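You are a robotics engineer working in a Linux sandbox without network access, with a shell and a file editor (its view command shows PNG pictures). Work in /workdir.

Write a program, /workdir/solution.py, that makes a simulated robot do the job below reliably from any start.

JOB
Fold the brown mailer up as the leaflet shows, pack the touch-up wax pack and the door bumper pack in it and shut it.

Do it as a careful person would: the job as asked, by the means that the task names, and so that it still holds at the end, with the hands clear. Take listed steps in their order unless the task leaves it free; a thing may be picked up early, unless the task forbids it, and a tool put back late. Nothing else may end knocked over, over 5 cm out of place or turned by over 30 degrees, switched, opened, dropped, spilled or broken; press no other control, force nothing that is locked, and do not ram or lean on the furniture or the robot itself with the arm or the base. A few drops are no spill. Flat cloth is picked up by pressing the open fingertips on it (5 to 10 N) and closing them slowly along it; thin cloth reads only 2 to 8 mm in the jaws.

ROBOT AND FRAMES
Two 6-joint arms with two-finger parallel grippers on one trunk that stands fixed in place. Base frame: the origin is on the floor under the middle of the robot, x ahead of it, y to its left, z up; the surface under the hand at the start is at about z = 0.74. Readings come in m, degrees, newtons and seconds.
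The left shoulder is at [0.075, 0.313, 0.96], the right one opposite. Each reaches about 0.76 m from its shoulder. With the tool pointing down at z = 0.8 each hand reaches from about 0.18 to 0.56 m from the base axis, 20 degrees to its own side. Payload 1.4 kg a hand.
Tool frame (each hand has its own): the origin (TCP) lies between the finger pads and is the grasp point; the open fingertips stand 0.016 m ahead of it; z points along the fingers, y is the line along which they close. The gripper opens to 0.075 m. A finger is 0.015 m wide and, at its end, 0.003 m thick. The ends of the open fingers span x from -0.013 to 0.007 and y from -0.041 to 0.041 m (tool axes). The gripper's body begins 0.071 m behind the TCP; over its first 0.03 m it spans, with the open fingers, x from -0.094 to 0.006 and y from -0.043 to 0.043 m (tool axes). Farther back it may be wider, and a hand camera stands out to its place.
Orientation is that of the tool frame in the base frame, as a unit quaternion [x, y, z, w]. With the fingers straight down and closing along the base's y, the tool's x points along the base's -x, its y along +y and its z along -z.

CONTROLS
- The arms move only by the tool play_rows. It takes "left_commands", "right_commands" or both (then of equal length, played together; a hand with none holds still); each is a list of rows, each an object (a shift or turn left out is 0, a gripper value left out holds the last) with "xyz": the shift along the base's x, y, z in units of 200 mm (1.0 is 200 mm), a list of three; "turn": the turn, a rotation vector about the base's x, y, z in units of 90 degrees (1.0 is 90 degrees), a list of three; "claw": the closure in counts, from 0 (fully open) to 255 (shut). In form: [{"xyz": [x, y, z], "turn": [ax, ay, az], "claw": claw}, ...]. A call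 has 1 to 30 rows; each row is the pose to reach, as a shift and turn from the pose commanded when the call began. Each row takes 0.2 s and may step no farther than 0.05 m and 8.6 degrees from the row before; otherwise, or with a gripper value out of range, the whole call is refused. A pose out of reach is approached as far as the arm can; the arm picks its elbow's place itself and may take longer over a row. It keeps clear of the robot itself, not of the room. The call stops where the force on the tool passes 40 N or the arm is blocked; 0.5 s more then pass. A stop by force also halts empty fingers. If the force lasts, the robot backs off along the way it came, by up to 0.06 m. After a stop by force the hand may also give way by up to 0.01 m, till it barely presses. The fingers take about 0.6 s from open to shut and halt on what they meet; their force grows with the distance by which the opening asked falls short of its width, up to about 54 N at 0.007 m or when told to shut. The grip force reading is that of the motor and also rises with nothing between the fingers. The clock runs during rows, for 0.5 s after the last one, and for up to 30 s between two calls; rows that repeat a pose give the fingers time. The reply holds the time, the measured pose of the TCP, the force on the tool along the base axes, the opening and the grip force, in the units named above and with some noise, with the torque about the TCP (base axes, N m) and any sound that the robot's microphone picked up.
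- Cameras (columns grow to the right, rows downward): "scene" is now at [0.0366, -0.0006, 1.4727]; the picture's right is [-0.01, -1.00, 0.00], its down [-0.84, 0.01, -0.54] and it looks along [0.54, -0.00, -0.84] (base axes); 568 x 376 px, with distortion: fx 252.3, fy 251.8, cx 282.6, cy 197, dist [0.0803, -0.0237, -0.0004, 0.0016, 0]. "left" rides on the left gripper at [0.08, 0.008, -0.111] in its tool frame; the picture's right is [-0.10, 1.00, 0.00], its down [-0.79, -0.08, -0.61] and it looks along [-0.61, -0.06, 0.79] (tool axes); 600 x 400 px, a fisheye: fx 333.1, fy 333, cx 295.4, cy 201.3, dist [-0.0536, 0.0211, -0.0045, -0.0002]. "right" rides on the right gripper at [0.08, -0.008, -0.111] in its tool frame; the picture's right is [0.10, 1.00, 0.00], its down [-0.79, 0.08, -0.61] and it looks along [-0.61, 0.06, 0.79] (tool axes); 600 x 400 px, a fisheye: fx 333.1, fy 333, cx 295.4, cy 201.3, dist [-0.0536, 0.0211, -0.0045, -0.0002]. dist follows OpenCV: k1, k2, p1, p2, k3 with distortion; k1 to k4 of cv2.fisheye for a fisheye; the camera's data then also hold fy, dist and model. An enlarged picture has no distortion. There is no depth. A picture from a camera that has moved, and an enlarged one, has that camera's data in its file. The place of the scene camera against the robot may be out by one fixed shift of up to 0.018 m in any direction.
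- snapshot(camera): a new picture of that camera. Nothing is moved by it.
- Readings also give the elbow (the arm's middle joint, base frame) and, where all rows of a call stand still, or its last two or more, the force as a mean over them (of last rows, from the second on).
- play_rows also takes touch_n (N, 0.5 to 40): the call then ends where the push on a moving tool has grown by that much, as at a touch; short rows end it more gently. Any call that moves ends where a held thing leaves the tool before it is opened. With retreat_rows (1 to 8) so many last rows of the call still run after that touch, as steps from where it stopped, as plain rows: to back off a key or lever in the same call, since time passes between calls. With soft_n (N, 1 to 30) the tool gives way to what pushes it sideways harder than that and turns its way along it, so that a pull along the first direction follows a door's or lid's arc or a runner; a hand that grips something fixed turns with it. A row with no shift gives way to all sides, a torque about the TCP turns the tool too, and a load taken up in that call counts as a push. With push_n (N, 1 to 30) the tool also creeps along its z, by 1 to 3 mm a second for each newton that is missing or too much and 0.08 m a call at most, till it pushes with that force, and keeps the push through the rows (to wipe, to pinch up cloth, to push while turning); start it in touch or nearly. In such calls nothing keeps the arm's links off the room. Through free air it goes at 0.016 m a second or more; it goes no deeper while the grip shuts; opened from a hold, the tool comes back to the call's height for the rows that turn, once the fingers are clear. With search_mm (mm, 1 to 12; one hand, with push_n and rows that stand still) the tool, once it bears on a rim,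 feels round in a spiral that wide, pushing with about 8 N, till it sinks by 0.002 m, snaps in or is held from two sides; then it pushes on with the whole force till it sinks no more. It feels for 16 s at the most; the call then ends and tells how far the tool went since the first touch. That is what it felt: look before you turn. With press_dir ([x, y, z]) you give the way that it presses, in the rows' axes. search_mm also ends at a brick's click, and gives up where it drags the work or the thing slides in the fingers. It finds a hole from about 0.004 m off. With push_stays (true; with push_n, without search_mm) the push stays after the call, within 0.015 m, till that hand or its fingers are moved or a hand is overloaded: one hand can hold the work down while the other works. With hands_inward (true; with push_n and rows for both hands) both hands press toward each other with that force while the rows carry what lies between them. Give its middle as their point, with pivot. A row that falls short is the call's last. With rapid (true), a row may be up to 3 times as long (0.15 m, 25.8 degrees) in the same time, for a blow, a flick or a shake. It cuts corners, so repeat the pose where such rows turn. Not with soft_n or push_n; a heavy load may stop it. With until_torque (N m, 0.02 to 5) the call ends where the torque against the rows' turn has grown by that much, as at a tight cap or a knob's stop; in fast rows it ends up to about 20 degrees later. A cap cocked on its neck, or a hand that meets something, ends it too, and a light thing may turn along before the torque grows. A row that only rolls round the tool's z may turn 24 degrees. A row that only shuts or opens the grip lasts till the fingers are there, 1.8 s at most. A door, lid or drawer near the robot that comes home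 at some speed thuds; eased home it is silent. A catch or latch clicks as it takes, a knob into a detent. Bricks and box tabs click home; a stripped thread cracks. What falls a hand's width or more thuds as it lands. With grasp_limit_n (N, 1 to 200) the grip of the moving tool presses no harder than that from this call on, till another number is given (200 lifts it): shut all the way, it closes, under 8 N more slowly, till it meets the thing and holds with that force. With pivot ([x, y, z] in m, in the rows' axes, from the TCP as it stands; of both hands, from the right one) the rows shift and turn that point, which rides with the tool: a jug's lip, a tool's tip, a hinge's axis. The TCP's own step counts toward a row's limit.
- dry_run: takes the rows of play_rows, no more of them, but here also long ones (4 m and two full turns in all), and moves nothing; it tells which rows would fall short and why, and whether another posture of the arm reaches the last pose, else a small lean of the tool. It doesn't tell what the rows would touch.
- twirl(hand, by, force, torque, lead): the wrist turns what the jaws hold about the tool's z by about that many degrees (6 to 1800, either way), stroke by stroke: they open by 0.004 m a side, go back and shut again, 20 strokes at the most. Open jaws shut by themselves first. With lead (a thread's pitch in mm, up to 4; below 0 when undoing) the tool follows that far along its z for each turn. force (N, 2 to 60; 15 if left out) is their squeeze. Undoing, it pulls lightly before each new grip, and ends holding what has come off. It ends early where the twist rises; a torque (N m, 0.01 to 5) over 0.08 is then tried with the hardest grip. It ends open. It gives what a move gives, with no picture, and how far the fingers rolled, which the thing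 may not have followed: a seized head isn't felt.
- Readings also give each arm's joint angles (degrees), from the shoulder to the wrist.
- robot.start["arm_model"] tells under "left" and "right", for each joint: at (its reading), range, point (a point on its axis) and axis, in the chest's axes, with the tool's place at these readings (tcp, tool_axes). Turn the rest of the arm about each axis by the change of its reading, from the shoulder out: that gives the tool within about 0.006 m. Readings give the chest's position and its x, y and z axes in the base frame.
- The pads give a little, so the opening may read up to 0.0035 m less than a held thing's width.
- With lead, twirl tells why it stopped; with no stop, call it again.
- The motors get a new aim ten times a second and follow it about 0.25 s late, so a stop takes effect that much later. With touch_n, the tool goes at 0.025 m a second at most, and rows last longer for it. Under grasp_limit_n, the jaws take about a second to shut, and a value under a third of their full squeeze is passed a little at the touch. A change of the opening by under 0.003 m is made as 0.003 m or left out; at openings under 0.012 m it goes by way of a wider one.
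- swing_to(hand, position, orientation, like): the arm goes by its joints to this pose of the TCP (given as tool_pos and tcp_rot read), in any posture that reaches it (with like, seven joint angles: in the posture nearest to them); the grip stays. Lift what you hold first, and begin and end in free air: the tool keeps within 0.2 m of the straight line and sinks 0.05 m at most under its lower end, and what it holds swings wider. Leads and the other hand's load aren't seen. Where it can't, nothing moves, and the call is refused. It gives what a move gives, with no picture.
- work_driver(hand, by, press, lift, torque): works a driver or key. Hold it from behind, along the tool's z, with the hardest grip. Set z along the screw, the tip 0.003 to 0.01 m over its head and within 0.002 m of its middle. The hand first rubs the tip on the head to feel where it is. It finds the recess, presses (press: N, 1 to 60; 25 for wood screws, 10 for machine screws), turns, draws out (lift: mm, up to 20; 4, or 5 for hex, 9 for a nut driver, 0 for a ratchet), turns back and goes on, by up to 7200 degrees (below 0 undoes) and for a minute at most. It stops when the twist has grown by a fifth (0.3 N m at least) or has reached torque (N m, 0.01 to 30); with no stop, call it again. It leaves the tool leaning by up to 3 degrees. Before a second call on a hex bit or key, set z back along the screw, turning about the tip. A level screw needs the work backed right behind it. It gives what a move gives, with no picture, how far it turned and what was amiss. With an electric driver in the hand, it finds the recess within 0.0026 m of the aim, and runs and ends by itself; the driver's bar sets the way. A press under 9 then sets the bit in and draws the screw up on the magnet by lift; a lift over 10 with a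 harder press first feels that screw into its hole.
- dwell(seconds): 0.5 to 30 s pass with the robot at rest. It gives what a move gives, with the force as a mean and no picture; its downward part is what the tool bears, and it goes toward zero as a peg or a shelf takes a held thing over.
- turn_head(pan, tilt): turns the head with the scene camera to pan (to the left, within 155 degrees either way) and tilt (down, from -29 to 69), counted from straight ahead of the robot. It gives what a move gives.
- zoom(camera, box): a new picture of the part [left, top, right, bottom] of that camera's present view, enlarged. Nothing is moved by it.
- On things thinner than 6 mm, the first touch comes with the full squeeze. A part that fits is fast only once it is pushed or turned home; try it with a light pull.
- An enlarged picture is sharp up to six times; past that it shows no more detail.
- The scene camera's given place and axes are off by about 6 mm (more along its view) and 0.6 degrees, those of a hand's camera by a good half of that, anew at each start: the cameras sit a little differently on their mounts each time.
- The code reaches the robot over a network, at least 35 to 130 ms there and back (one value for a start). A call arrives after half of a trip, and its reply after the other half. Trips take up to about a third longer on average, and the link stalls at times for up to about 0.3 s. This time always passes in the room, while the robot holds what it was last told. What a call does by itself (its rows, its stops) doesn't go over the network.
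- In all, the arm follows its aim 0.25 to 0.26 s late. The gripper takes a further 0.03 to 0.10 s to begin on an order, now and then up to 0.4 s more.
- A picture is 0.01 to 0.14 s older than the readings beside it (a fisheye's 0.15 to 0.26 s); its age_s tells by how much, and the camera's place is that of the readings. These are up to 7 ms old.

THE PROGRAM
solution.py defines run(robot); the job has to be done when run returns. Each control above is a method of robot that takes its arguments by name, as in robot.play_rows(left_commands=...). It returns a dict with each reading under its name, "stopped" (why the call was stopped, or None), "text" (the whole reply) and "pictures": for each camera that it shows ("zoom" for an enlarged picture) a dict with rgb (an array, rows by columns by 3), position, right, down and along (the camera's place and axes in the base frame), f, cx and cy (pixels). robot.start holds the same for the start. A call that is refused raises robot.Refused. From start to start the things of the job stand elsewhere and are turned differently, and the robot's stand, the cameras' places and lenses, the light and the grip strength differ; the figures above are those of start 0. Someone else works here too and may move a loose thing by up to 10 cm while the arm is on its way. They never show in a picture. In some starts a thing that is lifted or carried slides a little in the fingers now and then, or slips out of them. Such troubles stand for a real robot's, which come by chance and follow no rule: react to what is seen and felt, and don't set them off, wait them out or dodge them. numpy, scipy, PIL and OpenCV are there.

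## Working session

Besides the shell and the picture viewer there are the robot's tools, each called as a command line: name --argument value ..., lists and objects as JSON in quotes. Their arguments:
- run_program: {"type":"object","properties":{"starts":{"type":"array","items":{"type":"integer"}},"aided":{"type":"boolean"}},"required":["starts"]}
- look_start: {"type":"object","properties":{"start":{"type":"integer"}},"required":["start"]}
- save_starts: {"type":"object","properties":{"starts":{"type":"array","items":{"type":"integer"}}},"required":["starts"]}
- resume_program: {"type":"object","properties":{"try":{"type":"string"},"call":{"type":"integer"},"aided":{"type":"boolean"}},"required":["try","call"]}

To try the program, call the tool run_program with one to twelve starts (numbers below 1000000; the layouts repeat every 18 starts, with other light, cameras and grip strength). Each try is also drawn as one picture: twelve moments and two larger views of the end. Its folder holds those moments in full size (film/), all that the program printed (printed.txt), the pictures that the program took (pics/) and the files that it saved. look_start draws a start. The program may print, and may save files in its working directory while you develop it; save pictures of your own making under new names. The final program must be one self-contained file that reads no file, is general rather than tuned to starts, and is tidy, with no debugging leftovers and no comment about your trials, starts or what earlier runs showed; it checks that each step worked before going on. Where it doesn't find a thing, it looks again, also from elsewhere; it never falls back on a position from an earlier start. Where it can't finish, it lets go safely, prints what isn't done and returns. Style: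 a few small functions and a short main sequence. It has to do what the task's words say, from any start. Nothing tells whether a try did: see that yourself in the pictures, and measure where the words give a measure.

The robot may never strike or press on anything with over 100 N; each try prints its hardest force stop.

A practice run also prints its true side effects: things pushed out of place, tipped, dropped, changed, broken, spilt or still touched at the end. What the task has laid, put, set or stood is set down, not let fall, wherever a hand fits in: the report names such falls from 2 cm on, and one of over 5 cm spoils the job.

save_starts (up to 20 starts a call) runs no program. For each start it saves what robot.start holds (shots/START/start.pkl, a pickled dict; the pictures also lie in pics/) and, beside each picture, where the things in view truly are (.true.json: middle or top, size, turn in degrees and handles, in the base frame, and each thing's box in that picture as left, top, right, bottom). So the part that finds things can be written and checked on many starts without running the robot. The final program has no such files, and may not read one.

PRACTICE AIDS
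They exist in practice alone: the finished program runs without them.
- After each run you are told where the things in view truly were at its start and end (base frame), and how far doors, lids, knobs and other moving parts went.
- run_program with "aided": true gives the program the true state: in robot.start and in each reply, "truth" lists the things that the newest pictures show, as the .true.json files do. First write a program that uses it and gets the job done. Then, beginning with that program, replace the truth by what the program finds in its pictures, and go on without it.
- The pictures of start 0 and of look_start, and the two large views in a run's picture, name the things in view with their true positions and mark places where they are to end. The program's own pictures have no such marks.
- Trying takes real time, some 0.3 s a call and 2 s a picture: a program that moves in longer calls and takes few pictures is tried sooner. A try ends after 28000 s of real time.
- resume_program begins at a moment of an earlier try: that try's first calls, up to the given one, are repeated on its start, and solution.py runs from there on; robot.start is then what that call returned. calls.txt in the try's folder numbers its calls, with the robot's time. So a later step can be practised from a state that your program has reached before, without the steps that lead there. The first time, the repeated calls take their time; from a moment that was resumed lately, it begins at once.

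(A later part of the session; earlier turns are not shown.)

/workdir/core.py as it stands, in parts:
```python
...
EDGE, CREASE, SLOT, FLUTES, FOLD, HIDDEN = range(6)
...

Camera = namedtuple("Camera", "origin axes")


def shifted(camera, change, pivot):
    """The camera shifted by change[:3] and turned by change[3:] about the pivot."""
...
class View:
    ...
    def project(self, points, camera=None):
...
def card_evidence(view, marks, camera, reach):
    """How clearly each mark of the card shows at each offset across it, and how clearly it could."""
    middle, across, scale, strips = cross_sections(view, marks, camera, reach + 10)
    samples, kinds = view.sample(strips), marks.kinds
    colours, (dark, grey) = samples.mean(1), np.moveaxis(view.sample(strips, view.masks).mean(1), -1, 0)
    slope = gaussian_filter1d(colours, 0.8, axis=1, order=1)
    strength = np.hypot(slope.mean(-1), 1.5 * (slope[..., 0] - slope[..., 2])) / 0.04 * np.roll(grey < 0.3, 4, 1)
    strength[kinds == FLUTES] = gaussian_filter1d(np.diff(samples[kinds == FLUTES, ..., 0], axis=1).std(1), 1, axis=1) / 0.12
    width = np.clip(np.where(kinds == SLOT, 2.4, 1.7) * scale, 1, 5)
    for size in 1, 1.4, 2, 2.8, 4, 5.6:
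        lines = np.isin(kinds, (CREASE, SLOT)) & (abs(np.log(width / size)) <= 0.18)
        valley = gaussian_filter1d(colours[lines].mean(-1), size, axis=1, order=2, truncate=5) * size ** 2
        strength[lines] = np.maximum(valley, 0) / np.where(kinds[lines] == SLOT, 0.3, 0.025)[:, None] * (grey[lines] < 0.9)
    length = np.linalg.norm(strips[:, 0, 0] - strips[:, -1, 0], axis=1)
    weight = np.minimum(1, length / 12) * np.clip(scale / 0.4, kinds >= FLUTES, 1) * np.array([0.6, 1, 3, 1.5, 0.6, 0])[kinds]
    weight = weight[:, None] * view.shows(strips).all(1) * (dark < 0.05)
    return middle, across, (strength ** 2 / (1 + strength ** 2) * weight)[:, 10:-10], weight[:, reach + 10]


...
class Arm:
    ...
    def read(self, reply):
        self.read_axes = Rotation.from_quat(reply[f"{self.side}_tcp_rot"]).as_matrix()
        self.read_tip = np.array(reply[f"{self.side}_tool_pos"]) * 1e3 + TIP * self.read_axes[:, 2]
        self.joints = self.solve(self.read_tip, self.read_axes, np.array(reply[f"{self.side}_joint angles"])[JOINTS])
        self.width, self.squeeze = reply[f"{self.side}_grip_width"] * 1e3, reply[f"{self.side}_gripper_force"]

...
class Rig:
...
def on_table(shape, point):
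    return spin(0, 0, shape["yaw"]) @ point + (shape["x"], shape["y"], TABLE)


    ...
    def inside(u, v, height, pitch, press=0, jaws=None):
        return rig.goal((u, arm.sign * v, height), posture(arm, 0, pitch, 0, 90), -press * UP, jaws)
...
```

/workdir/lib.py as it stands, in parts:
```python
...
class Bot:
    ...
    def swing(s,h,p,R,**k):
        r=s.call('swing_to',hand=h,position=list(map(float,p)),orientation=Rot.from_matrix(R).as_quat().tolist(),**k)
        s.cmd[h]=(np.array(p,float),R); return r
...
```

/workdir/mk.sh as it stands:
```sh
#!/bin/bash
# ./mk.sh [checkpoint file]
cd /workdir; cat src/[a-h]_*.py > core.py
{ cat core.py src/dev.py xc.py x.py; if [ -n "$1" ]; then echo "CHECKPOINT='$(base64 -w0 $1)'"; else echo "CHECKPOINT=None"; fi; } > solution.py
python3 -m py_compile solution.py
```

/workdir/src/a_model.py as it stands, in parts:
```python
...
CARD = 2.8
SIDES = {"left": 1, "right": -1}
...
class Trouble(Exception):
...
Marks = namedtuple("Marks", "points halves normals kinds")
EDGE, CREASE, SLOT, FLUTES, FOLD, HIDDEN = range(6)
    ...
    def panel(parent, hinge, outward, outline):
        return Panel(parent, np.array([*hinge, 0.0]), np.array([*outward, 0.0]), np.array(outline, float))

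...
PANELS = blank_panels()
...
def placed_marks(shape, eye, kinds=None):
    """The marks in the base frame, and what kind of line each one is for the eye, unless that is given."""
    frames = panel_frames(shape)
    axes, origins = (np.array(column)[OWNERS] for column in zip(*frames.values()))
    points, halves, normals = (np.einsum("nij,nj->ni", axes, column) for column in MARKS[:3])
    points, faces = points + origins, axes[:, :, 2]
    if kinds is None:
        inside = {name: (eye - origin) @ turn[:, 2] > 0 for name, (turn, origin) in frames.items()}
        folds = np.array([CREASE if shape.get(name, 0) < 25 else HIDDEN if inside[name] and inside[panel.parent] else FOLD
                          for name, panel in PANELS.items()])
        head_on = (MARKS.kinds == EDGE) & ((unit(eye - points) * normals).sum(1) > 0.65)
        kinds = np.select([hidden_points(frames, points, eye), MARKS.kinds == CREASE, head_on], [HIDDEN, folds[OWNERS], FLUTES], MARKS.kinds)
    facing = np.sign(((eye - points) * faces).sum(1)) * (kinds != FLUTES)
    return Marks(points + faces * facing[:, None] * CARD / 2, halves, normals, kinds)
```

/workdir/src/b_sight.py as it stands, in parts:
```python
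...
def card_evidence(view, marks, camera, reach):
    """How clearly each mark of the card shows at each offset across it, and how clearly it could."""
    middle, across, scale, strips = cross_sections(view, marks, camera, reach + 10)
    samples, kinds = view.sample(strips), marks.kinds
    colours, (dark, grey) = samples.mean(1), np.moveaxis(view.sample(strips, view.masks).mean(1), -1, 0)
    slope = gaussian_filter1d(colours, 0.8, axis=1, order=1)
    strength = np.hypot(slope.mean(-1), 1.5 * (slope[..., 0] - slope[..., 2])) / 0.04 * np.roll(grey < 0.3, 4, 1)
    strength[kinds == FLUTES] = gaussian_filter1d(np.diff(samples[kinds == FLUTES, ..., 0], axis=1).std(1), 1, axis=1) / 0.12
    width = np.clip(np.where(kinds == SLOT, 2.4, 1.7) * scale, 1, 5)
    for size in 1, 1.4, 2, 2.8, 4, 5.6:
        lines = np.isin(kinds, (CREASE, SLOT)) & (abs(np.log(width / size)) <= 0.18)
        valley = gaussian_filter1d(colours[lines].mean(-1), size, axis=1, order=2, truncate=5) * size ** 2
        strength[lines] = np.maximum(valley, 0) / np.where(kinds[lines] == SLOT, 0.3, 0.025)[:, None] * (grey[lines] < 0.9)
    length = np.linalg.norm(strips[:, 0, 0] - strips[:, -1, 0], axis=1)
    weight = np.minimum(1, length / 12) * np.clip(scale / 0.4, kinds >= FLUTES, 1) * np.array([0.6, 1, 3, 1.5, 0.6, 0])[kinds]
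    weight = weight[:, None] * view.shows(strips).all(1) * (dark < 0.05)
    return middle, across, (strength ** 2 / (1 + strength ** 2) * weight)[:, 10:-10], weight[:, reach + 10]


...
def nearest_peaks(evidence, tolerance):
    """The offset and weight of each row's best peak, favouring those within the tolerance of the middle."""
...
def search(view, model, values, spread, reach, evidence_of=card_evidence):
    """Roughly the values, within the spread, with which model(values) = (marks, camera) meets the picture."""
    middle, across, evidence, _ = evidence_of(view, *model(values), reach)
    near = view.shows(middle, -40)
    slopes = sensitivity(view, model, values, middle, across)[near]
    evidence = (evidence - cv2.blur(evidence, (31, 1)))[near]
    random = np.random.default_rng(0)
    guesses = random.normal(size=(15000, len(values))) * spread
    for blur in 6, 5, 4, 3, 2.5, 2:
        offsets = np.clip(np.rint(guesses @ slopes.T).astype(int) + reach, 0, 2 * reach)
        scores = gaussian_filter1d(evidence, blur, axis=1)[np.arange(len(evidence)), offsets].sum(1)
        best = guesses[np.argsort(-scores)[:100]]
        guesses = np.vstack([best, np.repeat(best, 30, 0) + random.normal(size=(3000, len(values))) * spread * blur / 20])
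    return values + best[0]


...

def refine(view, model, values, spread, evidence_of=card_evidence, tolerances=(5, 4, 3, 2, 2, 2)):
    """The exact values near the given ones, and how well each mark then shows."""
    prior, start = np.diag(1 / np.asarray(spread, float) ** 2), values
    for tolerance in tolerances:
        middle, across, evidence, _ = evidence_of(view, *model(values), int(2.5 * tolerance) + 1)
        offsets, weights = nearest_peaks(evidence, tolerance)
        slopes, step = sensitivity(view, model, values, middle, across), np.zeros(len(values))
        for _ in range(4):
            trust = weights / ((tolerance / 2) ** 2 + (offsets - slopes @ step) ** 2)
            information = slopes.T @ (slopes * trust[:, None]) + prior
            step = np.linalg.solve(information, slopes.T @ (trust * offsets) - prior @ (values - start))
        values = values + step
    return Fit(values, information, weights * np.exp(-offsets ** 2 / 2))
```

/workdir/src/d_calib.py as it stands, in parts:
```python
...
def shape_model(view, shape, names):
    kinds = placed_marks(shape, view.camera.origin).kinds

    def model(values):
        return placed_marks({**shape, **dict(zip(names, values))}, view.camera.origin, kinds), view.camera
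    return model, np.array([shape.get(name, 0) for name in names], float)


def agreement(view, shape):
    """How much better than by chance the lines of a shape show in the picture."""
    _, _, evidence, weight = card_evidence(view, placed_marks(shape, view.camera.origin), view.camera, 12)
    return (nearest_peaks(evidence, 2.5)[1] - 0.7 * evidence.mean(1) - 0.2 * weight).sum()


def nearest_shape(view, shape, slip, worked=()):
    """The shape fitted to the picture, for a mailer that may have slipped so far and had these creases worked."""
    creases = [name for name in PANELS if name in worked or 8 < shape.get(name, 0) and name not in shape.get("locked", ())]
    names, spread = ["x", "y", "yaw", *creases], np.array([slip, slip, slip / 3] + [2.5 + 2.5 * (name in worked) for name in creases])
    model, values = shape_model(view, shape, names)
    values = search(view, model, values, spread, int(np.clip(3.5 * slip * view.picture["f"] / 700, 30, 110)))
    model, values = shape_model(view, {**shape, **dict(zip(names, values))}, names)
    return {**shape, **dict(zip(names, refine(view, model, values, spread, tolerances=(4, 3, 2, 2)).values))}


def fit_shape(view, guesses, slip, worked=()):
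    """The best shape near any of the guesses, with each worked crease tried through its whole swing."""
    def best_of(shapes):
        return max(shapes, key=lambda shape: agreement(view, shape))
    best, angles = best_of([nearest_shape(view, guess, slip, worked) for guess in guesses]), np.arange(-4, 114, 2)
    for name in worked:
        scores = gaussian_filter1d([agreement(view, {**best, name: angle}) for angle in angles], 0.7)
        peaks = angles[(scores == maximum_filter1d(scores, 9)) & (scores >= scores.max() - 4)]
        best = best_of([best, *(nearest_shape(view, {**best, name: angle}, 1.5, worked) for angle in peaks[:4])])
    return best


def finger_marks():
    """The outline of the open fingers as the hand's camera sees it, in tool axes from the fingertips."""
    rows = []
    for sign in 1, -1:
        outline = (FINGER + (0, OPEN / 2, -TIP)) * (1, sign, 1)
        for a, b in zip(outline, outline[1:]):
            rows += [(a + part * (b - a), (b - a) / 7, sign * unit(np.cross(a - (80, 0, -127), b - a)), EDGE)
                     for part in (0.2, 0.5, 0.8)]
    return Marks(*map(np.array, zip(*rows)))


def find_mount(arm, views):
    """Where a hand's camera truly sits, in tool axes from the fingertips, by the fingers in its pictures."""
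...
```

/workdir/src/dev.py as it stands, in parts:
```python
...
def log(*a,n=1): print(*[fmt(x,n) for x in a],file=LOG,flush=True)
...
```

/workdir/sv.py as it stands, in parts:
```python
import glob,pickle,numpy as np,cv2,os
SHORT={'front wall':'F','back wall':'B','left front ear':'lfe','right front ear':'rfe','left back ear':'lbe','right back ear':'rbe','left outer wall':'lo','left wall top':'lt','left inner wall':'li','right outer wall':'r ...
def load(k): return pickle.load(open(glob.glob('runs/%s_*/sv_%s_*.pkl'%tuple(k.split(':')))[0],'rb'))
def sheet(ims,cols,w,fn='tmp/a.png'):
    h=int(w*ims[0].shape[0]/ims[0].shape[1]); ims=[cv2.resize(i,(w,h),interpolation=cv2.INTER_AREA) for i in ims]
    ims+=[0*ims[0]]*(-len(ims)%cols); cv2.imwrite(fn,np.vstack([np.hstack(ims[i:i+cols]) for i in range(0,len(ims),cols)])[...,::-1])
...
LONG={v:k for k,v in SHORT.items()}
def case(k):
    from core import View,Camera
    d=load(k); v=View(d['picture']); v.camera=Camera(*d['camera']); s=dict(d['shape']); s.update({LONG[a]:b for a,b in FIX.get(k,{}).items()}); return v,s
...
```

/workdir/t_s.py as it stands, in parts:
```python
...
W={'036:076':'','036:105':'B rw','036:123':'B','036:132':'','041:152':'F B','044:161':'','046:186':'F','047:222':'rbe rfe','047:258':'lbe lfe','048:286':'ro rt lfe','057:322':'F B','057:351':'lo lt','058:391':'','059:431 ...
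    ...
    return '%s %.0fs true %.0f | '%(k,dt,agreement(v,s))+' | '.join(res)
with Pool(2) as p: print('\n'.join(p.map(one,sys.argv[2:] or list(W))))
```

View /workdir/tmp/a.png

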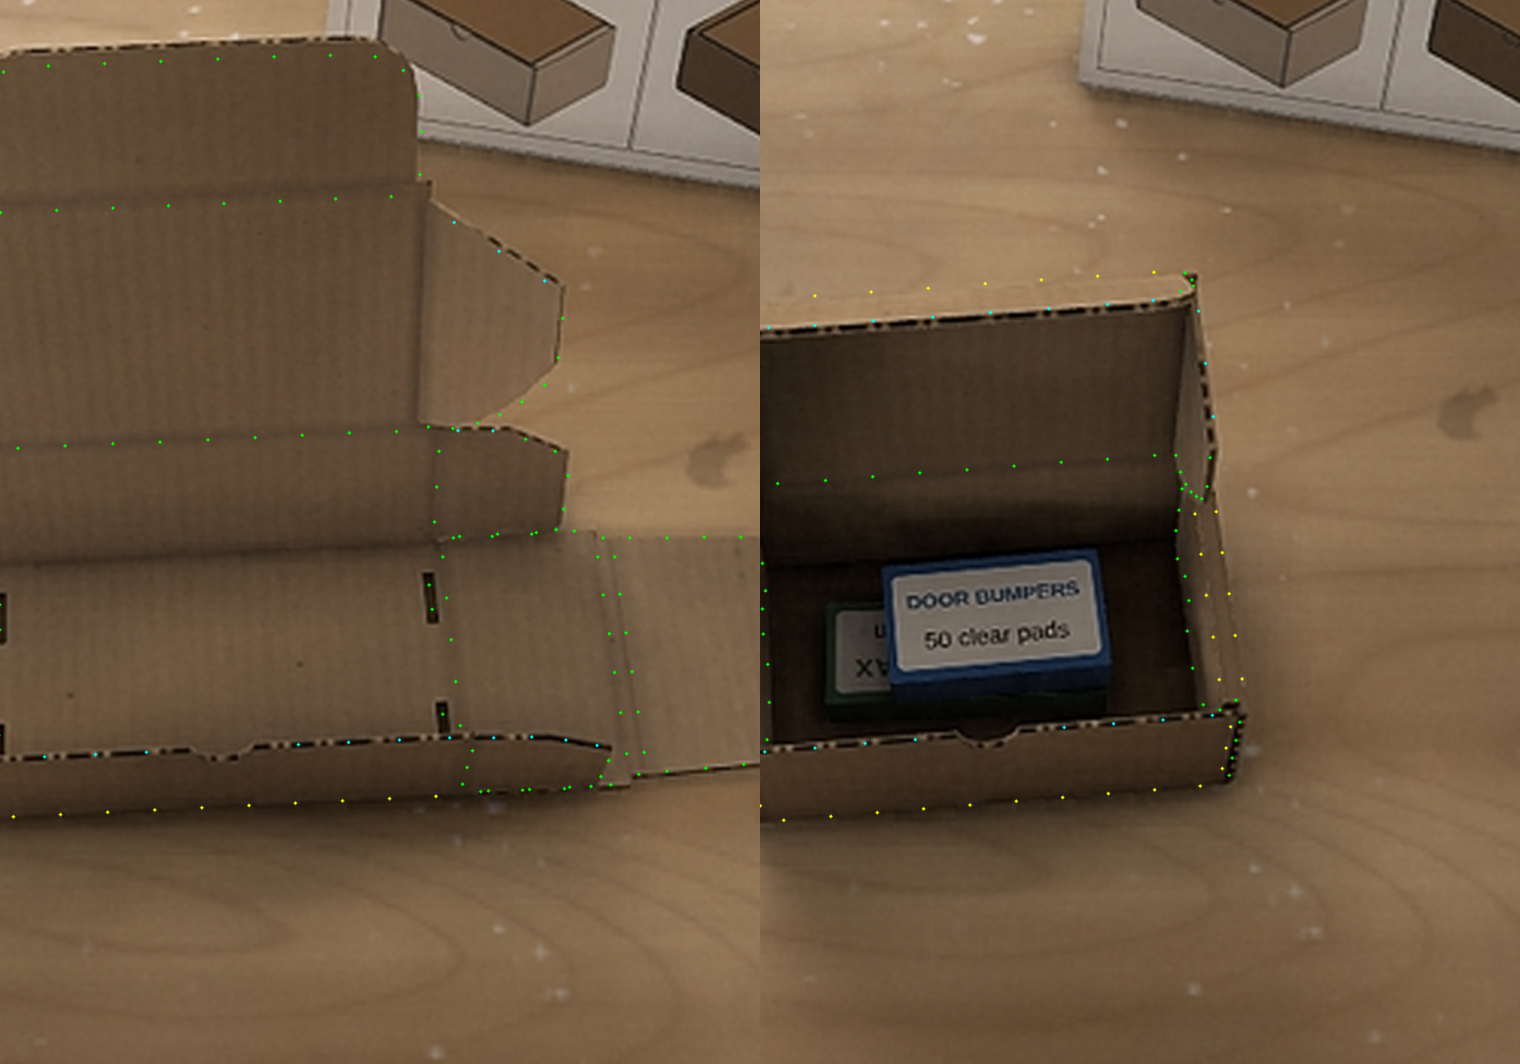

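```bash
cd /workdir; python3 - <<'E'
s=open('src/a_model.py').read()
i=s.index('    facing = np.sign(((eye - points)')
s=s[:i]+'''    facing = np.select([kinds == FLUTES, kinds == FOLD], [0, -1], np.sign(((eye - points) * faces).sum(1)))
    return Marks(points + (faces * facing[:, None] + 0.7 * normals * (kinds == FOLD)[:, None]) * CARD / 2, halves, normals, kinds)
'''
open('src/a_model.py','w').write(s)
s=open('src/b_sight.py').read()
s=s.replace('''    strength[kinds == FLUTES] = gaussian_filter1d(np.diff(samples[kinds == FLUTES, ..., 0], axis=1).std(1), 1, axis=1) / 0.12
''','''    ripple = gaussian_filter1d(np.diff(samples[..., 0], axis=1).std(1), 1, axis=1) / 0.12
    strength = np.select([kinds[:, None] == FLUTES, kinds[:, None] == FOLD], [ripple, strength / (1 + 4 * ripple ** 2)], strength)
''')
s=s.replace('''offsets].sum(1)
''','''offsets].sum(1)
        scores -= 0.15 * ((guesses / spread) ** 2).sum(1)
''')
s=s.replace('''def refine(view, model, values, spread, evidence_of=card_evidence, tolerances=(5, 4, 3, 2, 2, 2)):''','''def refine(view, model, values, spread, evidence_of=card_evidence, tolerances=(5, 4, 3, 2, 2, 2), expected=None):''')
s=s.replace("prior, start = np.diag(1 / np.asarray(spread, float) ** 2), values","prior, start = np.diag(1 / np.asarray(spread, float) ** 2), values if expected is None else expected")
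open('src/b_sight.py','w').write(s)
s=open('src/d_calib.py').read()
i,j=s.index('def agreement'),s.index('def finger_marks')
s=s[:i]+'''def agreement(view, shape):
    """How much better than by chance the lines of a shape show in the picture, and how well they could."""
    _, _, evidence, weight = card_evidence(view, placed_marks(shape, view.camera.origin), view.camera, 12)
    return (nearest_peaks(evidence, 2.5)[1] - 0.7 * evidence.mean(1) - 0.2 * weight).sum(), weight.sum()


def locked(shape, side):
    return shape[f"{side} inner wall"] > 95


def loose_creases(shape):
    """The creases that may have given a little, and by how much."""
    loose = {name: 2.5 for name in PANELS if 8 < shape[name] and not any(side in name and locked(shape, side) for side in SIDES)}
    loose.update({f"{side} lid wing": 2.5 for side in SIDES if 8 < shape[f"{side} lid wing"] < 80})
    loose.update({name: 0.7 for name in ("front wall", "back wall") if all(locked(shape, side) for side in SIDES)})
    return {**loose, "lid": 1.5} if shape["back wall"] > 8 else loose


def nearest_shape(view, shape, slip, worked=()):
    """The shape fitted to the picture, for a mailer that may have slipped so far and had these creases worked."""
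    spreads = {"x": slip, "y": slip, "yaw": slip / 3, **loose_creases(shape), **dict.fromkeys(worked, 5)}
    names, spread = [*spreads], np.array([*spreads.values()])
    model, expected = shape_model(view, shape, names)
    rough = search(view, model, expected, spread, int(np.clip(3.5 * slip * view.picture["f"] / 700, 30, 110)))
    model, _ = shape_model(view, {**shape, **dict(zip(names, rough))}, names)
    return {**shape, **dict(zip(names, refine(view, model, rough, spread, tolerances=(4, 3, 2, 2), expected=expected).values))}


def fit_shape(view, guesses, slip, worked=()):
    """The best shape near any of the guesses, with each worked crease tried through its whole swing."""
    def best_of(shapes):
        return max(shapes, key=lambda shape: agreement(view, shape))
    best, angles = best_of([nearest_shape(view, guess, slip, worked) for guess in guesses]), np.arange(-4, 114, 2)
    for name in worked:
        scores = gaussian_filter1d([agreement(view, {**best, name: angle})[0] for angle in angles], 0.7)
        peaks = angles[(scores == maximum_filter1d(scores, 9)) & (scores >= scores.max() - 3) & (abs(angles - best[name]) > 4)]
        best = best_of([best, *(nearest_shape(view, {**best, name: angle}, 2, worked) for angle in peaks[:4])])
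    return best


'''+s[j:]
open('src/d_calib.py','w').write(s)
s=open('t_s.py').read()
i,j=s.index('def one'),s.index('with Pool')
s=s[:i]+'''W.update({'036:105':'B','036:123':'B rw','048:286':'ro','057:351':'lo','069:503':'T','057:322':''}); W.update({k:'L' for k in W if W[k]=='L T'})
def one(k):
    v,s=case(k); out=[]; rng=np.random.default_rng(int(sys.argv[1])); worked=[LONG[a] for a in W[k].split()]
    s={**dict.fromkeys(PANELS,0),**s}; res=[]
    for rep in range(3):
        slip=6 if worked else 15
        g={**s,'x':s['x']+rng.normal()*slip,'y':s['y']+rng.normal()*slip,'yaw':s['yaw']+rng.normal()*slip/3}
        for n,sp in loose_creases(s).items(): g[n]=s[n]+rng.normal()*sp*.8
        for n in worked: g[n]=s[n]+rng.normal()*4 if rep==0 else rng.uniform(0,90)
        t=time.time(); r=fit_shape(v,[g],slip,worked); dt=time.time()-t
        res.append('%4.1f %4.1f %4.1f '%tuple(r[n]-s[n] for n in('x','y','yaw'))+' '.join('%s%+.0f'%(SHORT[n],r.get(n,0)-s.get(n,0)) for n in SHORT if n in worked or abs(r.get(n,0)-s.get(n,0))>3.5)+' [%.0f]'%agreement(v,r)[0])
    bad=max(np.divide(*agreement(v,nearest_shape(v,{**s,'x':s['x']+a,'y':s['y']+b},6))) for a,b in((60,0),(0,60),(-60,20),(-40,-50),(0,-35)))
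    return '%s %.2f/%.2f | '%(k,np.divide(*agreement(v,r)),bad)+' | '.join(res)
'''+s[j:]
open('t_s.py','w').write(s)
E
./mk.sh; python3 t_s.py 1
```

```text
036:076 0.30/0.04 |  0.1  0.5 -0.5  [53] |  0.1  0.5 -0.5  [53] |  0.1  0.5 -0.5  [53]
036:105 0.30/-0.01 |  0.5  1.0 -0.8 B-0 [48] |  0.5  1.0 -0.8 B+1 [48] |  0.5  0.9 -0.8 B+2 [48]
036:123 0.29/0.01 |  0.3  1.1 -0.0 B+2 rw+3 [47] |  0.3  1.1 -0.0 B+2 rw+3 [46] |  0.3  1.1 -0.0 B+3 rw+3 [47]
036:132 0.29/0.01 |  0.9  0.6 -0.1  [49] |  1.0  0.6 -0.2  [48] |  1.0  0.6 -0.2  [48]
041:152 0.30/-0.00 |  0.3  0.8 -0.1 F-0 B-2 [49] |  0.3  0.8 -0.1 F-0 B-2 [48] |  0.3  0.7 -0.1 F-0 B-2 [48]
044:161 0.30/0.01 |  0.7  0.6 -0.6  [47] |  0.6  0.6 -0.6  [47] |  0.5  0.6 -0.6  [47]
046:186 0.25/0.01 | -2.8  0.2  0.1 F+2 [39] |  0.3  0.2  0.1 F-0 [40] | -3.2  0.2  0.1 F+3 B-4 [39]
047:222 0.28/0.02 |  0.9  0.2 -0.6 rfe+1 rbe-86 [43] |  0.9  0.2 -0.6 rfe+1 rbe-86 [44] |  0.9  0.2 -0.6 rfe+1 rbe-86 [43]
047:258 0.28/-0.00 |  0.7  0.4 -0.0 lfe+1 lbe-2 [40] |  0.6  0.4 -0.0 lfe+1 lbe-2 [40] |  0.7  0.4 -0.0 lfe+1 lbe-2 [40]
048:286 0.27/-0.02 |  0.8 -0.0 -0.8 ro+0 [38] | -1.1 -0.2 -0.7 ro+2 [37] |  0.9 -0.1 -0.7 ro+0 [39]
057:322 0.24/-0.00 |  1.6  0.1  0.1  [31] | -1.7  0.1 -0.0 B-4 [29] |  1.4  0.1  0.0  [30]
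057:351 0.26/0.02 | -0.3 -0.0 -0.1 lo-1 [31] | -3.8  0.1 -0.3 F+4 lo+1 [30] | -1.9 -0.0 -0.1 lo+0 [31]
058:391 0.24/0.01 |  0.5 -0.5 -0.5  [24] | -0.5 -0.4 -0.6  [24] | -0.7 -0.4 -0.6  [23]
059:431 0.24/0.02 |  0.9  0.1  0.0  [24] |  0.2  0.2 -0.0  [23] | -0.3  0.1 -0.0  [23]
064:441 0.25/0.02 |  0.9 -0.2  0.0  [25] |  0.4  0.1 -0.1  [25] |  0.2  0.1 -0.1  [25]
067:465 0.22/0.03 |  0.1  0.7 -0.7 lw+2 [21] | -0.6  0.7 -0.7 lw+2 [21] | -0.3  0.7 -0.8 lw+1 [21]
067:489 0.24/0.05 |  0.6  0.8 -0.6 rw+1 [20] |  0.1  0.4 -0.5 rw+2 [21] | -0.1  0.5 -0.6 rw+2 [21]
069:503 0.24/0.04 | -0.0  0.9 -0.2 T-0 [16] | -0.7  0.8 -0.2 T-1 [16] | -0.6  0.5 -0.2 L+5 T-13 [19]
070:513 0.25/0.06 |  0.6  0.3  0.1  [20] |  0.2 -0.2  0.1  [21] |  0.0 -0.1  0.0  [21]
071:544 0.22/0.02 | -0.1  1.2 -0.7 L+1 [15] | -1.1  1.5 -0.7 L+2 [16] | -0.6  1.4 -0.8 L+1 [14]
077:537 0.23/0.05 |  0.0  1.2 -0.1 L+1 [16] | -0.4  0.7 -0.3 L+2 [16] |  0.2 -1.5 -0.4 L+2 T+4 [15]
077:549 0.24/-0.01 |  0.2  0.5 -0.2 L+2 [14] |  0.3  0.7 -0.1 L+3 [14] |  5.6  0.6 -1.7 L+6 [12]
078:547 0.30/0.06 | -0.1 -0.8 -0.3 L-1 T-4 [17] | -0.6 -1.0 -0.4 L-1 T-4 [17] | -0.2 -1.0 -0.5 L-1 [17]
072:540 0.25/0.03 |  2.0  0.9 -0.3 L+3 [16] |  0.6  0.7 -0.6 L+4 [16] |  0.3  0.5 -0.7 L+3 [16]
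076:571 0.26/0.05 |  1.3  2.7 -0.6 L+2 [16] |  0.3  2.6 -0.6 L+2 [16] |  1.2  1.7 -0.6 L+2 [16]
```

```bash
cd /workdir; python3 - <<'E'
from sv import *
from core import *
ims=[]
for k,n in ('047:222','right back ear'),('047:258','right back ear'),('047:258','left back ear'),('047:258','left front ear'),('046:186','right back ear'),('046:186','right front ear'):
    v,s=case(k); s={**dict.fromkeys(PANELS,0),**s}; s=nearest_shape(v,s,3)
    sc=np.array([agreement(v,{**s,n:a})[0] for a in range(-4,110,4)]); print(k,n,np.round(sc-sc.max()).astype(int))
v,s=case('047:222'); s=nearest_shape(v,{**dict.fromkeys(PANELS,0),**s},3)
def ov(s,Z=6):
    m=placed_marks(s,v.camera.origin); mid,ac,ev,wt=card_evidence(v,m,v.camera,12); sc=nearest_peaks(ev,2.5)[1]-.7*ev.mean(1)-.2*wt
    c=v.project(on_table(s,(40,-100,40))); im=cv2.resize(v.picture['rgb'],None,fx=Z,fy=Z,interpolation=cv2.INTER_CUBIC)
    for p,kd,q in zip(m.points,m.kinds,sc):
        if kd!=HIDDEN: p=tuple(np.int32((v.project(p)+.5)*Z)); cv2.circle(im,p,3,(0,255,255) if kd==FLUTES else (255,255,0) if kd==FOLD else (0,255,0),-1); cv2.putText(im,'%d'%round(q*10),p,0,.7,(255,255,255),2)
    return cv2.getRectSubPix(im,(800,800),(float(c[0]*Z),float(c[1]*Z)))
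sheet([ov({**s,'right back ear':a}) for a in(0,86)],2,600)
E
```

```text
047:222 right back ear [ 0  0  0 -1 -1 -1 -2 -2 -3 -3 -3 -2 -2 -3 -3 -3 -3 -3 -2 -2 -2 -1  0 -1
 -1 -2 -1 -2 -2]
047:258 right back ear [ 0  0  0 -1 -1 -2 -2 -2 -3 -3 -3 -3 -3 -3 -3 -3 -3 -3 -2 -2 -2 -1 -1 -1
 -1 -2 -1 -2 -2]
047:258 left back ear [-1 -1 -1 -1 -1 -1 -1 -1 -2 -2 -2 -2 -2 -2 -2 -2 -2 -2 -2 -2 -2 -1  0 -1
 -2 -1 -1 -2 -2]
047:258 left front ear [-1 -1 -1 -2 -2 -2 -2 -2 -2 -2 -2 -2 -2 -2 -2 -2 -2 -2 -2 -2 -1 -1 -1  0
 -1 -1 -1 -2 -3]
046:186 right back ear [ 0  0  0 -1 -1 -2 -2 -2 -4 -4 -4 -4 -4 -4 -4 -4 -4 -4 -4 -4 -4 -4 -4 -4
 -4 -3 -3 -4 -4]
046:186 right front ear [ 0  0 -1 -1 -2 -2 -2 -2 -2 -2 -2 -2 -2 -2 -2 -2 -2 -2 -2 -2 -2 -2 -2 -2
 -2 -2 -2 -3 -3]
```

View /workdir/tmp/a.png

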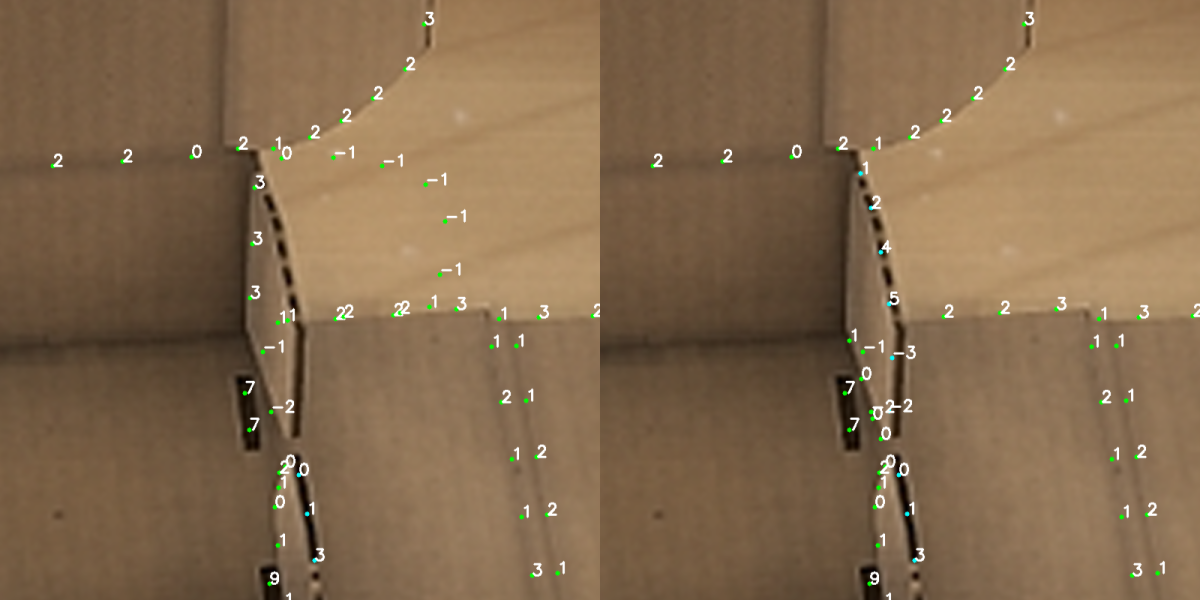

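```bash
cd /workdir; python3 - <<'E'
s=open('src/a_model.py').read()
s=s.replace("CREASE if shape.get(name, 0) < 25 else HIDDEN if inside[name] and inside[panel.parent] else FOLD","CREASE if shape.get(name, 0) < 25 or inside[name] and inside[panel.parent] else FOLD")
open('src/a_model.py','w').write(s)
s=open('src/b_sight.py').read()
i,j=s.index("    ripple = gauss"),s.index("    length = np.linalg.norm(strips")
s=s[:i]+'''    ripple = gaussian_filter1d(np.diff(samples[..., 0], axis=1).std(1), 1, axis=1) / 0.12
    strength[kinds == FOLD] /= 1 + 4 * ripple[kinds == FOLD] ** 2
    width = np.clip(np.select([kinds == SLOT, kinds == FLUTES], [2.4 * scale, view.picture["f"] / 500], 1.7 * scale), 1, 5)
    for size in 1, 1.4, 2, 2.8, 4, 5.6:
        lines = np.isin(kinds, (CREASE, SLOT, FLUTES)) & (abs(np.log(width / size)) <= 0.18)
        valley = gaussian_filter1d(colours[lines].mean(-1), size, axis=1, order=2, truncate=5) * size ** 2
        strength[lines] = np.maximum(valley, 0) / DARKNESS[kinds[lines], None] * (grey[lines] < 0.9)
    strength[kinds == FLUTES] += 0.6 * ripple[kinds == FLUTES]
'''+s[j:]
s=s.replace("np.array([0.6, 1, 3, 1.5, 0.6, 0])[kinds]","WORTH[kinds]")
s=s.replace('''Camera = namedtuple("Camera", "origin axes")
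''','''Camera = namedtuple("Camera", "origin axes")
WORTH = np.array([0.6, 1, 3, 1.5, 0.6, 0])
DARKNESS = np.array([0, 0.025, 0.3, 0.15])
''')
open('src/b_sight.py','w').write(s)
s=open('src/d_calib.py').read()
i,j=s.index("    _, _, evidence, weight = card_ev"),s.index("def locked")
s=s[:i]+'''    middle, across, evidence, weight = card_evidence(view, placed_marks(shape, view.camera.origin), view.camera, 12)
    gaps = (middle[:, None] - middle) * 700 / view.picture["f"]
    crowd = (abs(np.einsum("ijk,ik->ij", gaps, across)) < 2.5) & (np.linalg.norm(gaps, axis=2) < 9) & (abs(across @ across.T) > 0.9)
    share = weight / (crowd @ weight + 1e-6)
    return share @ (nearest_peaks(evidence, 2.5)[1] - 0.5 * evidence.mean(1) - 0.3 * weight), share @ weight


'''+s[j:]
open('src/d_calib.py','w').write(s)
E
./mk.sh; python3 - <<'E'
from sv import *
from core import *
for k,n in ('047:222','right back ear'),('047:258','right back ear'),('047:258','left back ear'),('047:258','left front ear'),('046:186','right back ear'),('046:186','right front ear'),('067:465','left lid wing'),('067:465','right lid wing'):
    v,s=case(k); s={**dict.fromkeys(PANELS,0),**s}; s=nearest_shape(v,s,3)
    sc=np.array([agreement(v,{**s,n:a})[0] for a in range(-4,110,4)]); print(k,n[:11],' '.join('%d'%x for x in (sc-sc.max())*-3))
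E
python3 t_s.py 1
```

```text
047:222 right back  9 9 9 10 11 12 12 12 12 13 12 11 11 12 12 11 12 12 10 10 10 4 0 5 11 10 8 9 14
047:258 right back  9 9 9 10 11 11 12 12 13 13 12 12 12 12 12 12 12 11 9 9 9 3 0 5 10 9 8 9 13
047:258 left back e 8 8 8 8 9 8 7 7 9 9 9 8 8 10 10 10 10 9 9 9 8 4 0 4 9 7 5 6 11
047:258 left front  4 4 4 4 4 4 4 4 4 4 3 3 3 3 3 2 2 2 2 2 2 1 1 0 0 0 1 2 5
046:186 right back  0 0 0 1 2 2 4 5 8 8 9 9 10 10 10 10 10 10 11 10 9 10 10 10 8 7 7 10 12
046:186 right front 0 0 4 6 8 9 9 9 9 8 9 8 9 9 9 9 9 9 8 8 9 8 8 8 8 8 8 9 9
067:465 left lid wi 10 10 10 10 10 9 8 7 7 7 7 7 7 7 6 7 7 6 6 6 6 6 5 3 0 2 5 2 4
067:465 right lid w 12 12 12 11 10 8 4 0 0 3 6 8 9 9 9 10 10 10 10 10 11 11 11 12 11 12 11 9 10
036:076 0.21/-0.05 |  0.1  0.5 -0.5  [34] |  0.1  0.5 -0.5  [34] |  0.1  0.5 -0.5  [34]
036:105 0.23/-0.08 |  0.6  1.1 -0.7 B-1 [38] |  0.6  1.1 -0.7 B+0 [38] |  0.7  0.9 -0.8 B+5 [37]
036:123 0.24/-0.05 |  0.3  1.2 -0.0 B+2 rw+1 [41] |  0.2  1.2  0.0 B+2 rw+4 [39] |  0.3  1.2 -0.0 B+3 rw+3 [39]
036:132 0.24/-0.05 |  0.9  0.7 -0.1  [40] |  0.9  0.7 -0.1  [40] |  0.9  0.7 -0.1  [40]
041:152 0.27/-0.02 |  0.6  0.9 -0.1 F-1 B-1 [48] |  0.5  0.9 -0.0 F-1 B-2 [47] |  0.6  0.9 -0.1 F-1 B-1 [48]
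044:161 0.27/-0.01 |  0.9  0.7 -0.6  [45] |  0.9  0.7 -0.6  [45] |  0.8  0.7 -0.6  [45]
046:186 0.25/-0.02 |  0.2  0.4  0.1 F-0 [39] |  0.1  0.4  0.1 F-0 [38] |  0.1  0.4  0.1 F-0 [38]
047:222 0.28/-0.01 |  0.9  0.4 -0.6 rfe+0 rbe-2 [42] |  0.9  0.4 -0.5 rfe+0 rbe-2 [43] |  0.9  0.4 -0.6 rfe+0 rbe-2 [43]
047:258 0.29/-0.04 |  0.7  0.5 -0.0 lfe+2 lbe-2 [43] |  0.7  0.5 -0.0 lfe+3 lbe-2 [43] |  0.7  0.5 -0.0 lfe+3 lbe-2 [43]
048:286 0.27/-0.05 |  0.9  0.0 -0.7 ro+0 [41] |  0.9 -0.1 -0.7 ro+0 [41] |  1.0 -0.1 -0.7 ro+0 [41]
057:322 0.25/-0.03 |  1.2  0.2  0.0  [33] |  1.1  0.3 -0.0  [33] |  1.0  0.2 -0.1  [32]
057:351 0.24/-0.02 |  1.1  0.2 -0.0 lo-0 [31] |  0.9  0.1 -0.1 lo-0 [31] |  1.0  0.1 -0.0 lo+0 [31]
058:391 0.25/-0.00 |  0.2 -0.2 -0.6  [26] | -0.1 -0.1 -0.6  [26] | -0.3 -0.1 -0.6  [26]
059:431 0.22/-0.04 |  0.5  0.1  0.1  [23] |  0.2  0.1  0.1  [23] | -0.4  0.1  0.1  [23]
064:441 0.24/-0.01 |  0.3 -0.1  0.1  [25] |  0.2  0.0 -0.0  [25] |  0.1 -0.1  0.0  [25]
067:465 0.22/-0.01 | -0.4  0.9 -0.6 lw+2 [21] | -0.6  0.8 -0.6 lw+2 [22] | -0.5  0.9 -0.7 lw+2 [22]
067:489 0.23/0.02 |  0.0  0.7 -0.6 rw+1 [21] | -0.2  0.4 -0.6 rw+2 [22] | -0.3  0.5 -0.6 rw+1 [22]
069:503 0.22/0.03 | -0.8  1.1 -0.1 T+0 [17] | -1.0  1.0 -0.0 T-1 [18] | -0.9  1.0 -0.1 L+5 T-13 [19]
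070:513 0.23/0.01 | -0.1 -0.7 -0.0  [18] | -0.2 -0.7 -0.0  [19] | -0.6  0.1 -0.1  [19]
071:544 0.21/0.01 |  3.2 -0.2 -0.7 L+3 [13] |  2.8 -0.2 -0.7 L+4 [14] |  3.0 -0.2 -0.7 L+3 [14]
077:537 0.19/-0.03 |  4.4  1.5 -0.5 L+3 [12] |  3.9  1.2 -0.5 L+4 [12] |  4.6 -1.2 -0.6 L+4 [11]
077:549 0.19/-0.07 |  0.2  0.8 -0.2 L+2 [10] |  0.2  0.7 -0.2 L+3 [10] |  5.6  0.6 -1.4 L+6 [7]
078:547 0.30/0.07 | -0.2 -1.2 -0.3 L+10 T-4 [13] | -0.8 -0.8 -0.5 L-2 T-4 [11] | -0.4 -1.1 -0.4 L+10 [12]
072:540 0.23/-0.01 |  3.4  1.4  0.1 L+3 [12] |  4.1  1.2 -0.7 L+6 [13] |  4.1  1.2 -0.8 L+5 [13]
076:571 0.25/0.01 |  1.3  2.7 -0.6 L+2 [11] |  0.3  2.7 -0.6 L+2 [11] |  1.4  1.7 -0.6 L+2 [11]
```

```bash
cd /workdir; python3 - <<'E'
s=open('src/b_sight.py').read()
i,j=s.index("    width = np.clip(np.select"),s.index("    length = np.linalg.norm(strips")
s=s[:i]+'''    light, apart = colours[kinds == FLUTES].mean(-1), round(1 + view.picture["f"] / 280)
    groove = np.minimum(np.roll(light, apart, 1), np.roll(light, -apart, 1)) - light
    strength[kinds == FLUTES] = np.maximum(groove, 0) / 0.35 + 0.7 * ripple[kinds == FLUTES]
    width = np.clip(np.where(kinds == SLOT, 2.4, 1.7) * scale, 1, 5)
    for size in 1, 1.4, 2, 2.8, 4, 5.6:
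        lines = np.isin(kinds, (CREASE, SLOT)) & (abs(np.log(width / size)) <= 0.18)
        valley = gaussian_filter1d(colours[lines].mean(-1), size, axis=1, order=2, truncate=5) * size ** 2
        strength[lines] = np.maximum(valley, 0) / np.where(kinds == SLOT, 0.3, 0.025)[lines, None] * (grey[lines] < 0.9)
'''+s[j:]
s=s.replace("DARKNESS = np.array([0, 0.025, 0.3, 0.15])\n","")
open('src/b_sight.py','w').write(s)
s=open('src/d_calib.py').read()
i,j=s.index("    def best_of(shapes):"),s.index("def finger_marks")
s=s[:i]+'''    def best_of(likeliest, *others):
        return max(likeliest, *others, likeliest, key=lambda shape: agreement(view, shape)[0] + 0.5 * (shape is likeliest))
    best = best_of(*(nearest_shape(view, guess, slip, worked) for guess in guesses))
    for name in worked:
        angles = np.arange(-2, 93 if name == "lid" else 112, 2)
        scores = gaussian_filter1d([agreement(view, {**best, name: angle})[0] for angle in angles], 0.7)
        peaks = angles[(scores == maximum_filter1d(scores, 9)) & (scores >= scores.max() - 2) & (abs(angles - best[name]) > 4)]
        best = best_of(best, *(nearest_shape(view, {**best, name: angle}, 2, worked) for angle in peaks[:4]))
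    return best


'''+s[j:]
open('src/d_calib.py','w').write(s)
E
./mk.sh; python3 t_s.py 2 | cut -c1-130 | tail -20; cat src/g_pack.py
```

```text
044:161 0.26/-0.02 |  0.9  0.7 -0.6  [43] |  0.8  0.7 -0.6  [43] |  0.9  0.7 -0.6  [43]
046:186 0.25/-0.02 |  0.2  0.4  0.1 F-0 [38] |  0.2  0.3  0.1 F-0 [39] |  0.2  0.4  0.1 F-1 [38]
047:222 0.27/-0.02 |  1.0  0.3 -0.6 rfe+0 rbe-2 [42] |  0.9  0.3 -0.6 rfe+0 rbe-2 [42] |  0.9  0.3 -0.6 rfe+0 rbe-2 [42]
047:258 0.26/-0.03 |  0.8  0.5 -0.0 lfe+2 lbe-2 [39] |  0.7  0.5 -0.0 lfe+1 lbe-2 [40] |  0.7  0.6 -0.0 lfe-12 lbe-2 [40]
048:286 0.25/-0.05 |  1.0  0.0 -0.7 ro+0 [38] |  0.9  0.1 -0.7 ro+0 [38] |  0.9  0.1 -0.7 ro+0 [38]
057:322 0.21/-0.04 |  1.4  0.2  0.1  [29] |  1.1  0.3 -0.0  [29] | -0.3  0.0  0.2  [27]
057:351 0.20/-0.02 |  1.2  0.2 -0.1 lo-0 [27] |  1.1  0.1 -0.0 lo-0 [28] |  0.6  0.1  0.0 lo-3 [26]
058:391 0.22/-0.01 |  0.5 -0.3 -0.5  [23] | -0.3 -0.0 -0.7  [23] | -0.0 -0.0 -0.7  [23]
059:431 0.20/-0.05 |  0.8  0.2  0.1  [21] | -0.5  0.2 -0.0  [21] | -0.2  0.2 -0.0  [21]
064:441 0.23/-0.01 |  0.6 -0.1  0.0  [23] |  0.1  0.1 -0.1  [25] |  0.2  0.1 -0.1  [24]
067:465 0.21/-0.01 | -0.2  0.9 -0.6 lw+2 [20] | -0.6  0.9 -0.6 lw+2 [21] | -0.5  0.9 -0.6 lw+2 [21]
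067:489 0.22/0.02 |  0.1  0.8 -0.7 rw+1 [19] | -0.3  0.7 -0.6 rw+1 [21] | -0.2  0.7 -0.6 rw+1 [21]
069:503 0.22/0.03 | -0.7  1.1 -0.2 T+0 [15] | -0.9  1.0 -0.1 T+2 [16] | -0.8  1.2 -0.1 L+4 T-12 [19]
070:513 0.23/0.03 | -0.1  0.3 -0.0  [16] | -0.5 -0.3  0.0  [18] | -0.4  0.0 -0.0 T-4 [19]
071:544 0.20/0.01 |  2.3  0.1 -0.5 L+1 [12] | -1.0  1.5 -0.7 L+2 [13] |  2.0  0.3 -0.8 L+2 [13]
077:537 0.21/-0.01 | -0.1 -0.1 -0.5 L+0 [11] | -0.3 -0.3 -0.3 L+1 T+4 [12] |  0.5 -2.3 -0.2 L+0 [12]
077:549 0.24/-0.07 |  0.1  0.0 -0.3 L+1 [10] |  0.2  0.2 -0.1 L+3 [10] |  0.2  0.2 -0.2 L+2 [10]
078:547 0.21/0.03 |  0.3 -1.2 -0.4 L-1 [10] | -0.8  0.9 -0.5 L-1 [10] | -0.2 -1.6 -0.3 L-7 [10]
072:540 0.21/-0.03 |  2.7  1.2 -0.4 L+2 [12] |  0.5  0.8 -0.5 L+3 [12] |  1.5  0.3 -0.3 L+2 [12]
076:571 0.25/0.01 |  2.1  1.8 -0.6 L+1 [11] |  1.2  1.5 -0.4 L+2 [10] |  1.6  1.6 -0.6 L+2 [11]


# ---------------------------------------------------------------- the packs

Pack = namedtuple("Pack", "name length width green")
Place = namedtuple("Place", "middle yaw")
PACKS = Pack("touch-up wax pack", 110, 45, True), Pack("door bumper pack", 85, 52, False)
PACK_HEIGHT = 18.0


def fit_pack(pack, cells, eye, level):
    """The place at which a pack lying on that level casts the outline of these cells, and the misfit."""
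    ways = np.array([(cos(angle), sin(angle)) for angle in range(0, 360, 10)])
    extents, fits = (cells @ ways.T).max(0), []
    middle = np.array([*(cells.max(0) + cells.min(0)) / 2, TABLE + level + PACK_HEIGHT / 2])
    box = (np.mgrid[:2, :2, :2].reshape(3, 8).T - 0.5) * (pack.length, pack.width, PACK_HEIGHT)
    for yaw in range(0, 180, 2):
        rays = middle + box @ spin(0, 0, yaw).T - eye
        outline = (eye + rays * (middle[2] - eye[2]) / rays[:, 2:])[:, :2]
        shift, misfit = np.linalg.lstsq(ways, extents - (outline @ ways.T).max(0), rcond=None)[:2]
        fits.append((np.sqrt(misfit[0] / len(ways)), Place(middle + (*shift, 0), yaw)))
    return min(fits, key=lambda fit: fit[0])


def pack_in(view, pack, level=0):
    """Where a picture shows the pack, known by its colour and size; None if it doesn't."""
    colours, shown = top_view(view, level + PACK_HEIGHT / 2)
    red, green, blue = np.moveaxis(colours, -1, 0)
    tinted = shown & (np.maximum(green, blue) - red > 0.2) & ((green > blue) == pack.green)
    count, blobs = cv2.connectedComponents(cv2.dilate(np.uint8(tinted), np.ones((5, 5))))
    patches = [np.argwhere(tinted & (blobs == blob)) * TABLE_CELL + TABLE_CORNER for blob in range(1, count)]
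    fits = [fit_pack(pack, cells, view.camera.origin, level) for cells in patches if len(cells) > 60]
    log('  pack_in', pack.name, [(fit[0], fit[1].middle, fit[1].yaw) for fit in fits])
    return min((fit for fit in fits if fit[0] < 6), key=lambda fit: fit[0], default=(0, None))[1]


def hand_view(rig, arm):
    view = View(rig.call("snapshot", camera=arm.side)["pictures"][arm.side])
    tip, axes = arm.true_pose()
    view.camera = Camera(tip + axes @ arm.mount.origin, axes @ arm.mount.axes)
    return view


def find_pack(rig, pack):
    """Looks for a pack on either half of the table, then with the hands' cameras."""
    for sign in 1, -1:
        place = pack_in(scene_view(rig, [(x, sign * y, TABLE) for x in (270, 700) for y in (-60, 540)], 0), pack)
        if place:
            return place
    for arm in rig.arms:
        for x in 330, 460:
            rig.move({arm: [Goal(np.array([x, arm.sign * 380, 900.0]), DOWN, jaws=OPEN)]})
            place = pack_in(hand_view(rig, arm), pack)
            if place:
                return place
        park(rig, arm)
    raise Trouble(f"the {pack.name} is not to be seen")


def grasp_axes(arm, place):
    """Tool axes that close across a pack, tilted along it no more than the reach asks for; and that tilt."""
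    for tilt in range(0, 45, 5):
        for roll in sorted((-arm.sign * place.yaw + turns * 180 for turns in (-1, 0, 1)), key=lambda roll: abs(roll - 25))[:2]:
            axes = posture(arm, roll=roll)
            axes = axes @ spin(0, tilt * np.sign(axes[:, 0] @ (place.middle - arm.pivots[1])), 0)
            if arm.reaches(place.middle, axes):
                return axes, axes.T @ posture(arm, roll=roll)
    raise Trouble("a pack lies out of reach")


def pick_pack(rig, arm, pack, place):
    """Takes a pack across its width; returns its axes in the hand."""
    for _ in range(4):
        axes, grip = grasp_axes(arm, place)
        rig.move({arm: [Goal(place.middle - 75 * axes[:, 2], axes, jaws=OPEN)]})
        expected, place = place, pack_in(hand_view(rig, arm), pack)
        if not place:
            raise Trouble(f"the {pack.name} is no longer there")
        if np.linalg.norm(place.middle - expected.middle) < 25 and abs(sin(place.yaw - expected.yaw)) < 0.3:
            break
    axes, grip = grasp_axes(arm, place)
    rig.move({arm: [Goal(place.middle + rise * UP, axes, -push * UP) for rise, push in ((30, 0), (0, 0), (-13, 3))]}, 8)
    show(rig, arm, 'table')
    rig.move({arm: [Goal(arm.goal.tip * (1, 1, 0) + (arm.true_pose()[0][2] + 6) * UP, axes)] * 3}, 8)
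    rig.move({arm: [arm.goal._replace(jaws=0)] * 6}, grasp_limit_n=12); show(rig, arm, 'closed')
    rig.move({arm: [arm.goal._replace(tip=arm.goal.tip + 25 * UP)]}, 10); show(rig, arm, 'lifted')
    check_held(arm, pack)
    return grip


def check_held(arm, pack):
    if abs(arm.width - pack.width + 1) > 6:
        raise Trouble(f"the {pack.name} is not in the fingers")


def release_pack(rig, arm, pack):
    rig.move({arm: [arm.goal._replace(force=0 * UP, jaws=pack.width + 8)] * 4}, grasp_limit_n=200)


def put_in_box(rig, arm, pack, level):
    """Lowers the pack between the lid and the front wall onto that level."""
    def inside(u, v, height, pitch, press=0, jaws=None):
        return rig.goal((u, arm.sign * v, height), posture(arm, 0, pitch, 0, 90), -press * UP, jaws)
    rig.move({arm: [inside(-5, 260, 60, 16), inside(-5, 200, 100, 16), inside(-5, 8, 100, 16)]}, 20); show(rig, arm, 'over')
    check_held(arm, pack); peek(rig, 'over', (0, 0, 60), 170)
    rig.move({arm: [inside(0, 8, 62, 15), inside(6, 8, level + 28, 12), inside(9, 8, level + 12, 10), inside(9, 8, level + 9, 10, 2)]}, 6)
    show(rig, arm, 'down'); peek(rig, 'down', (0, 0, 60), 170)
    release_pack(rig, arm, pack); show(rig, arm, 'open')
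    rig.move({arm: [inside(5, 8, level + 35, 12), inside(-3, 8, 100, 16)]}, 8)
    rig.move({arm: [inside(-10, 200, 150, 16)]})


def pack_one(rig, pack, level):
    place = find_pack(rig, pack)
    arm = rig.left if place.middle[1] > rig.shape["y"] else rig.right
    pick_pack(rig, arm, pack, place)
    put_in_box(rig, arm, pack, level)
```

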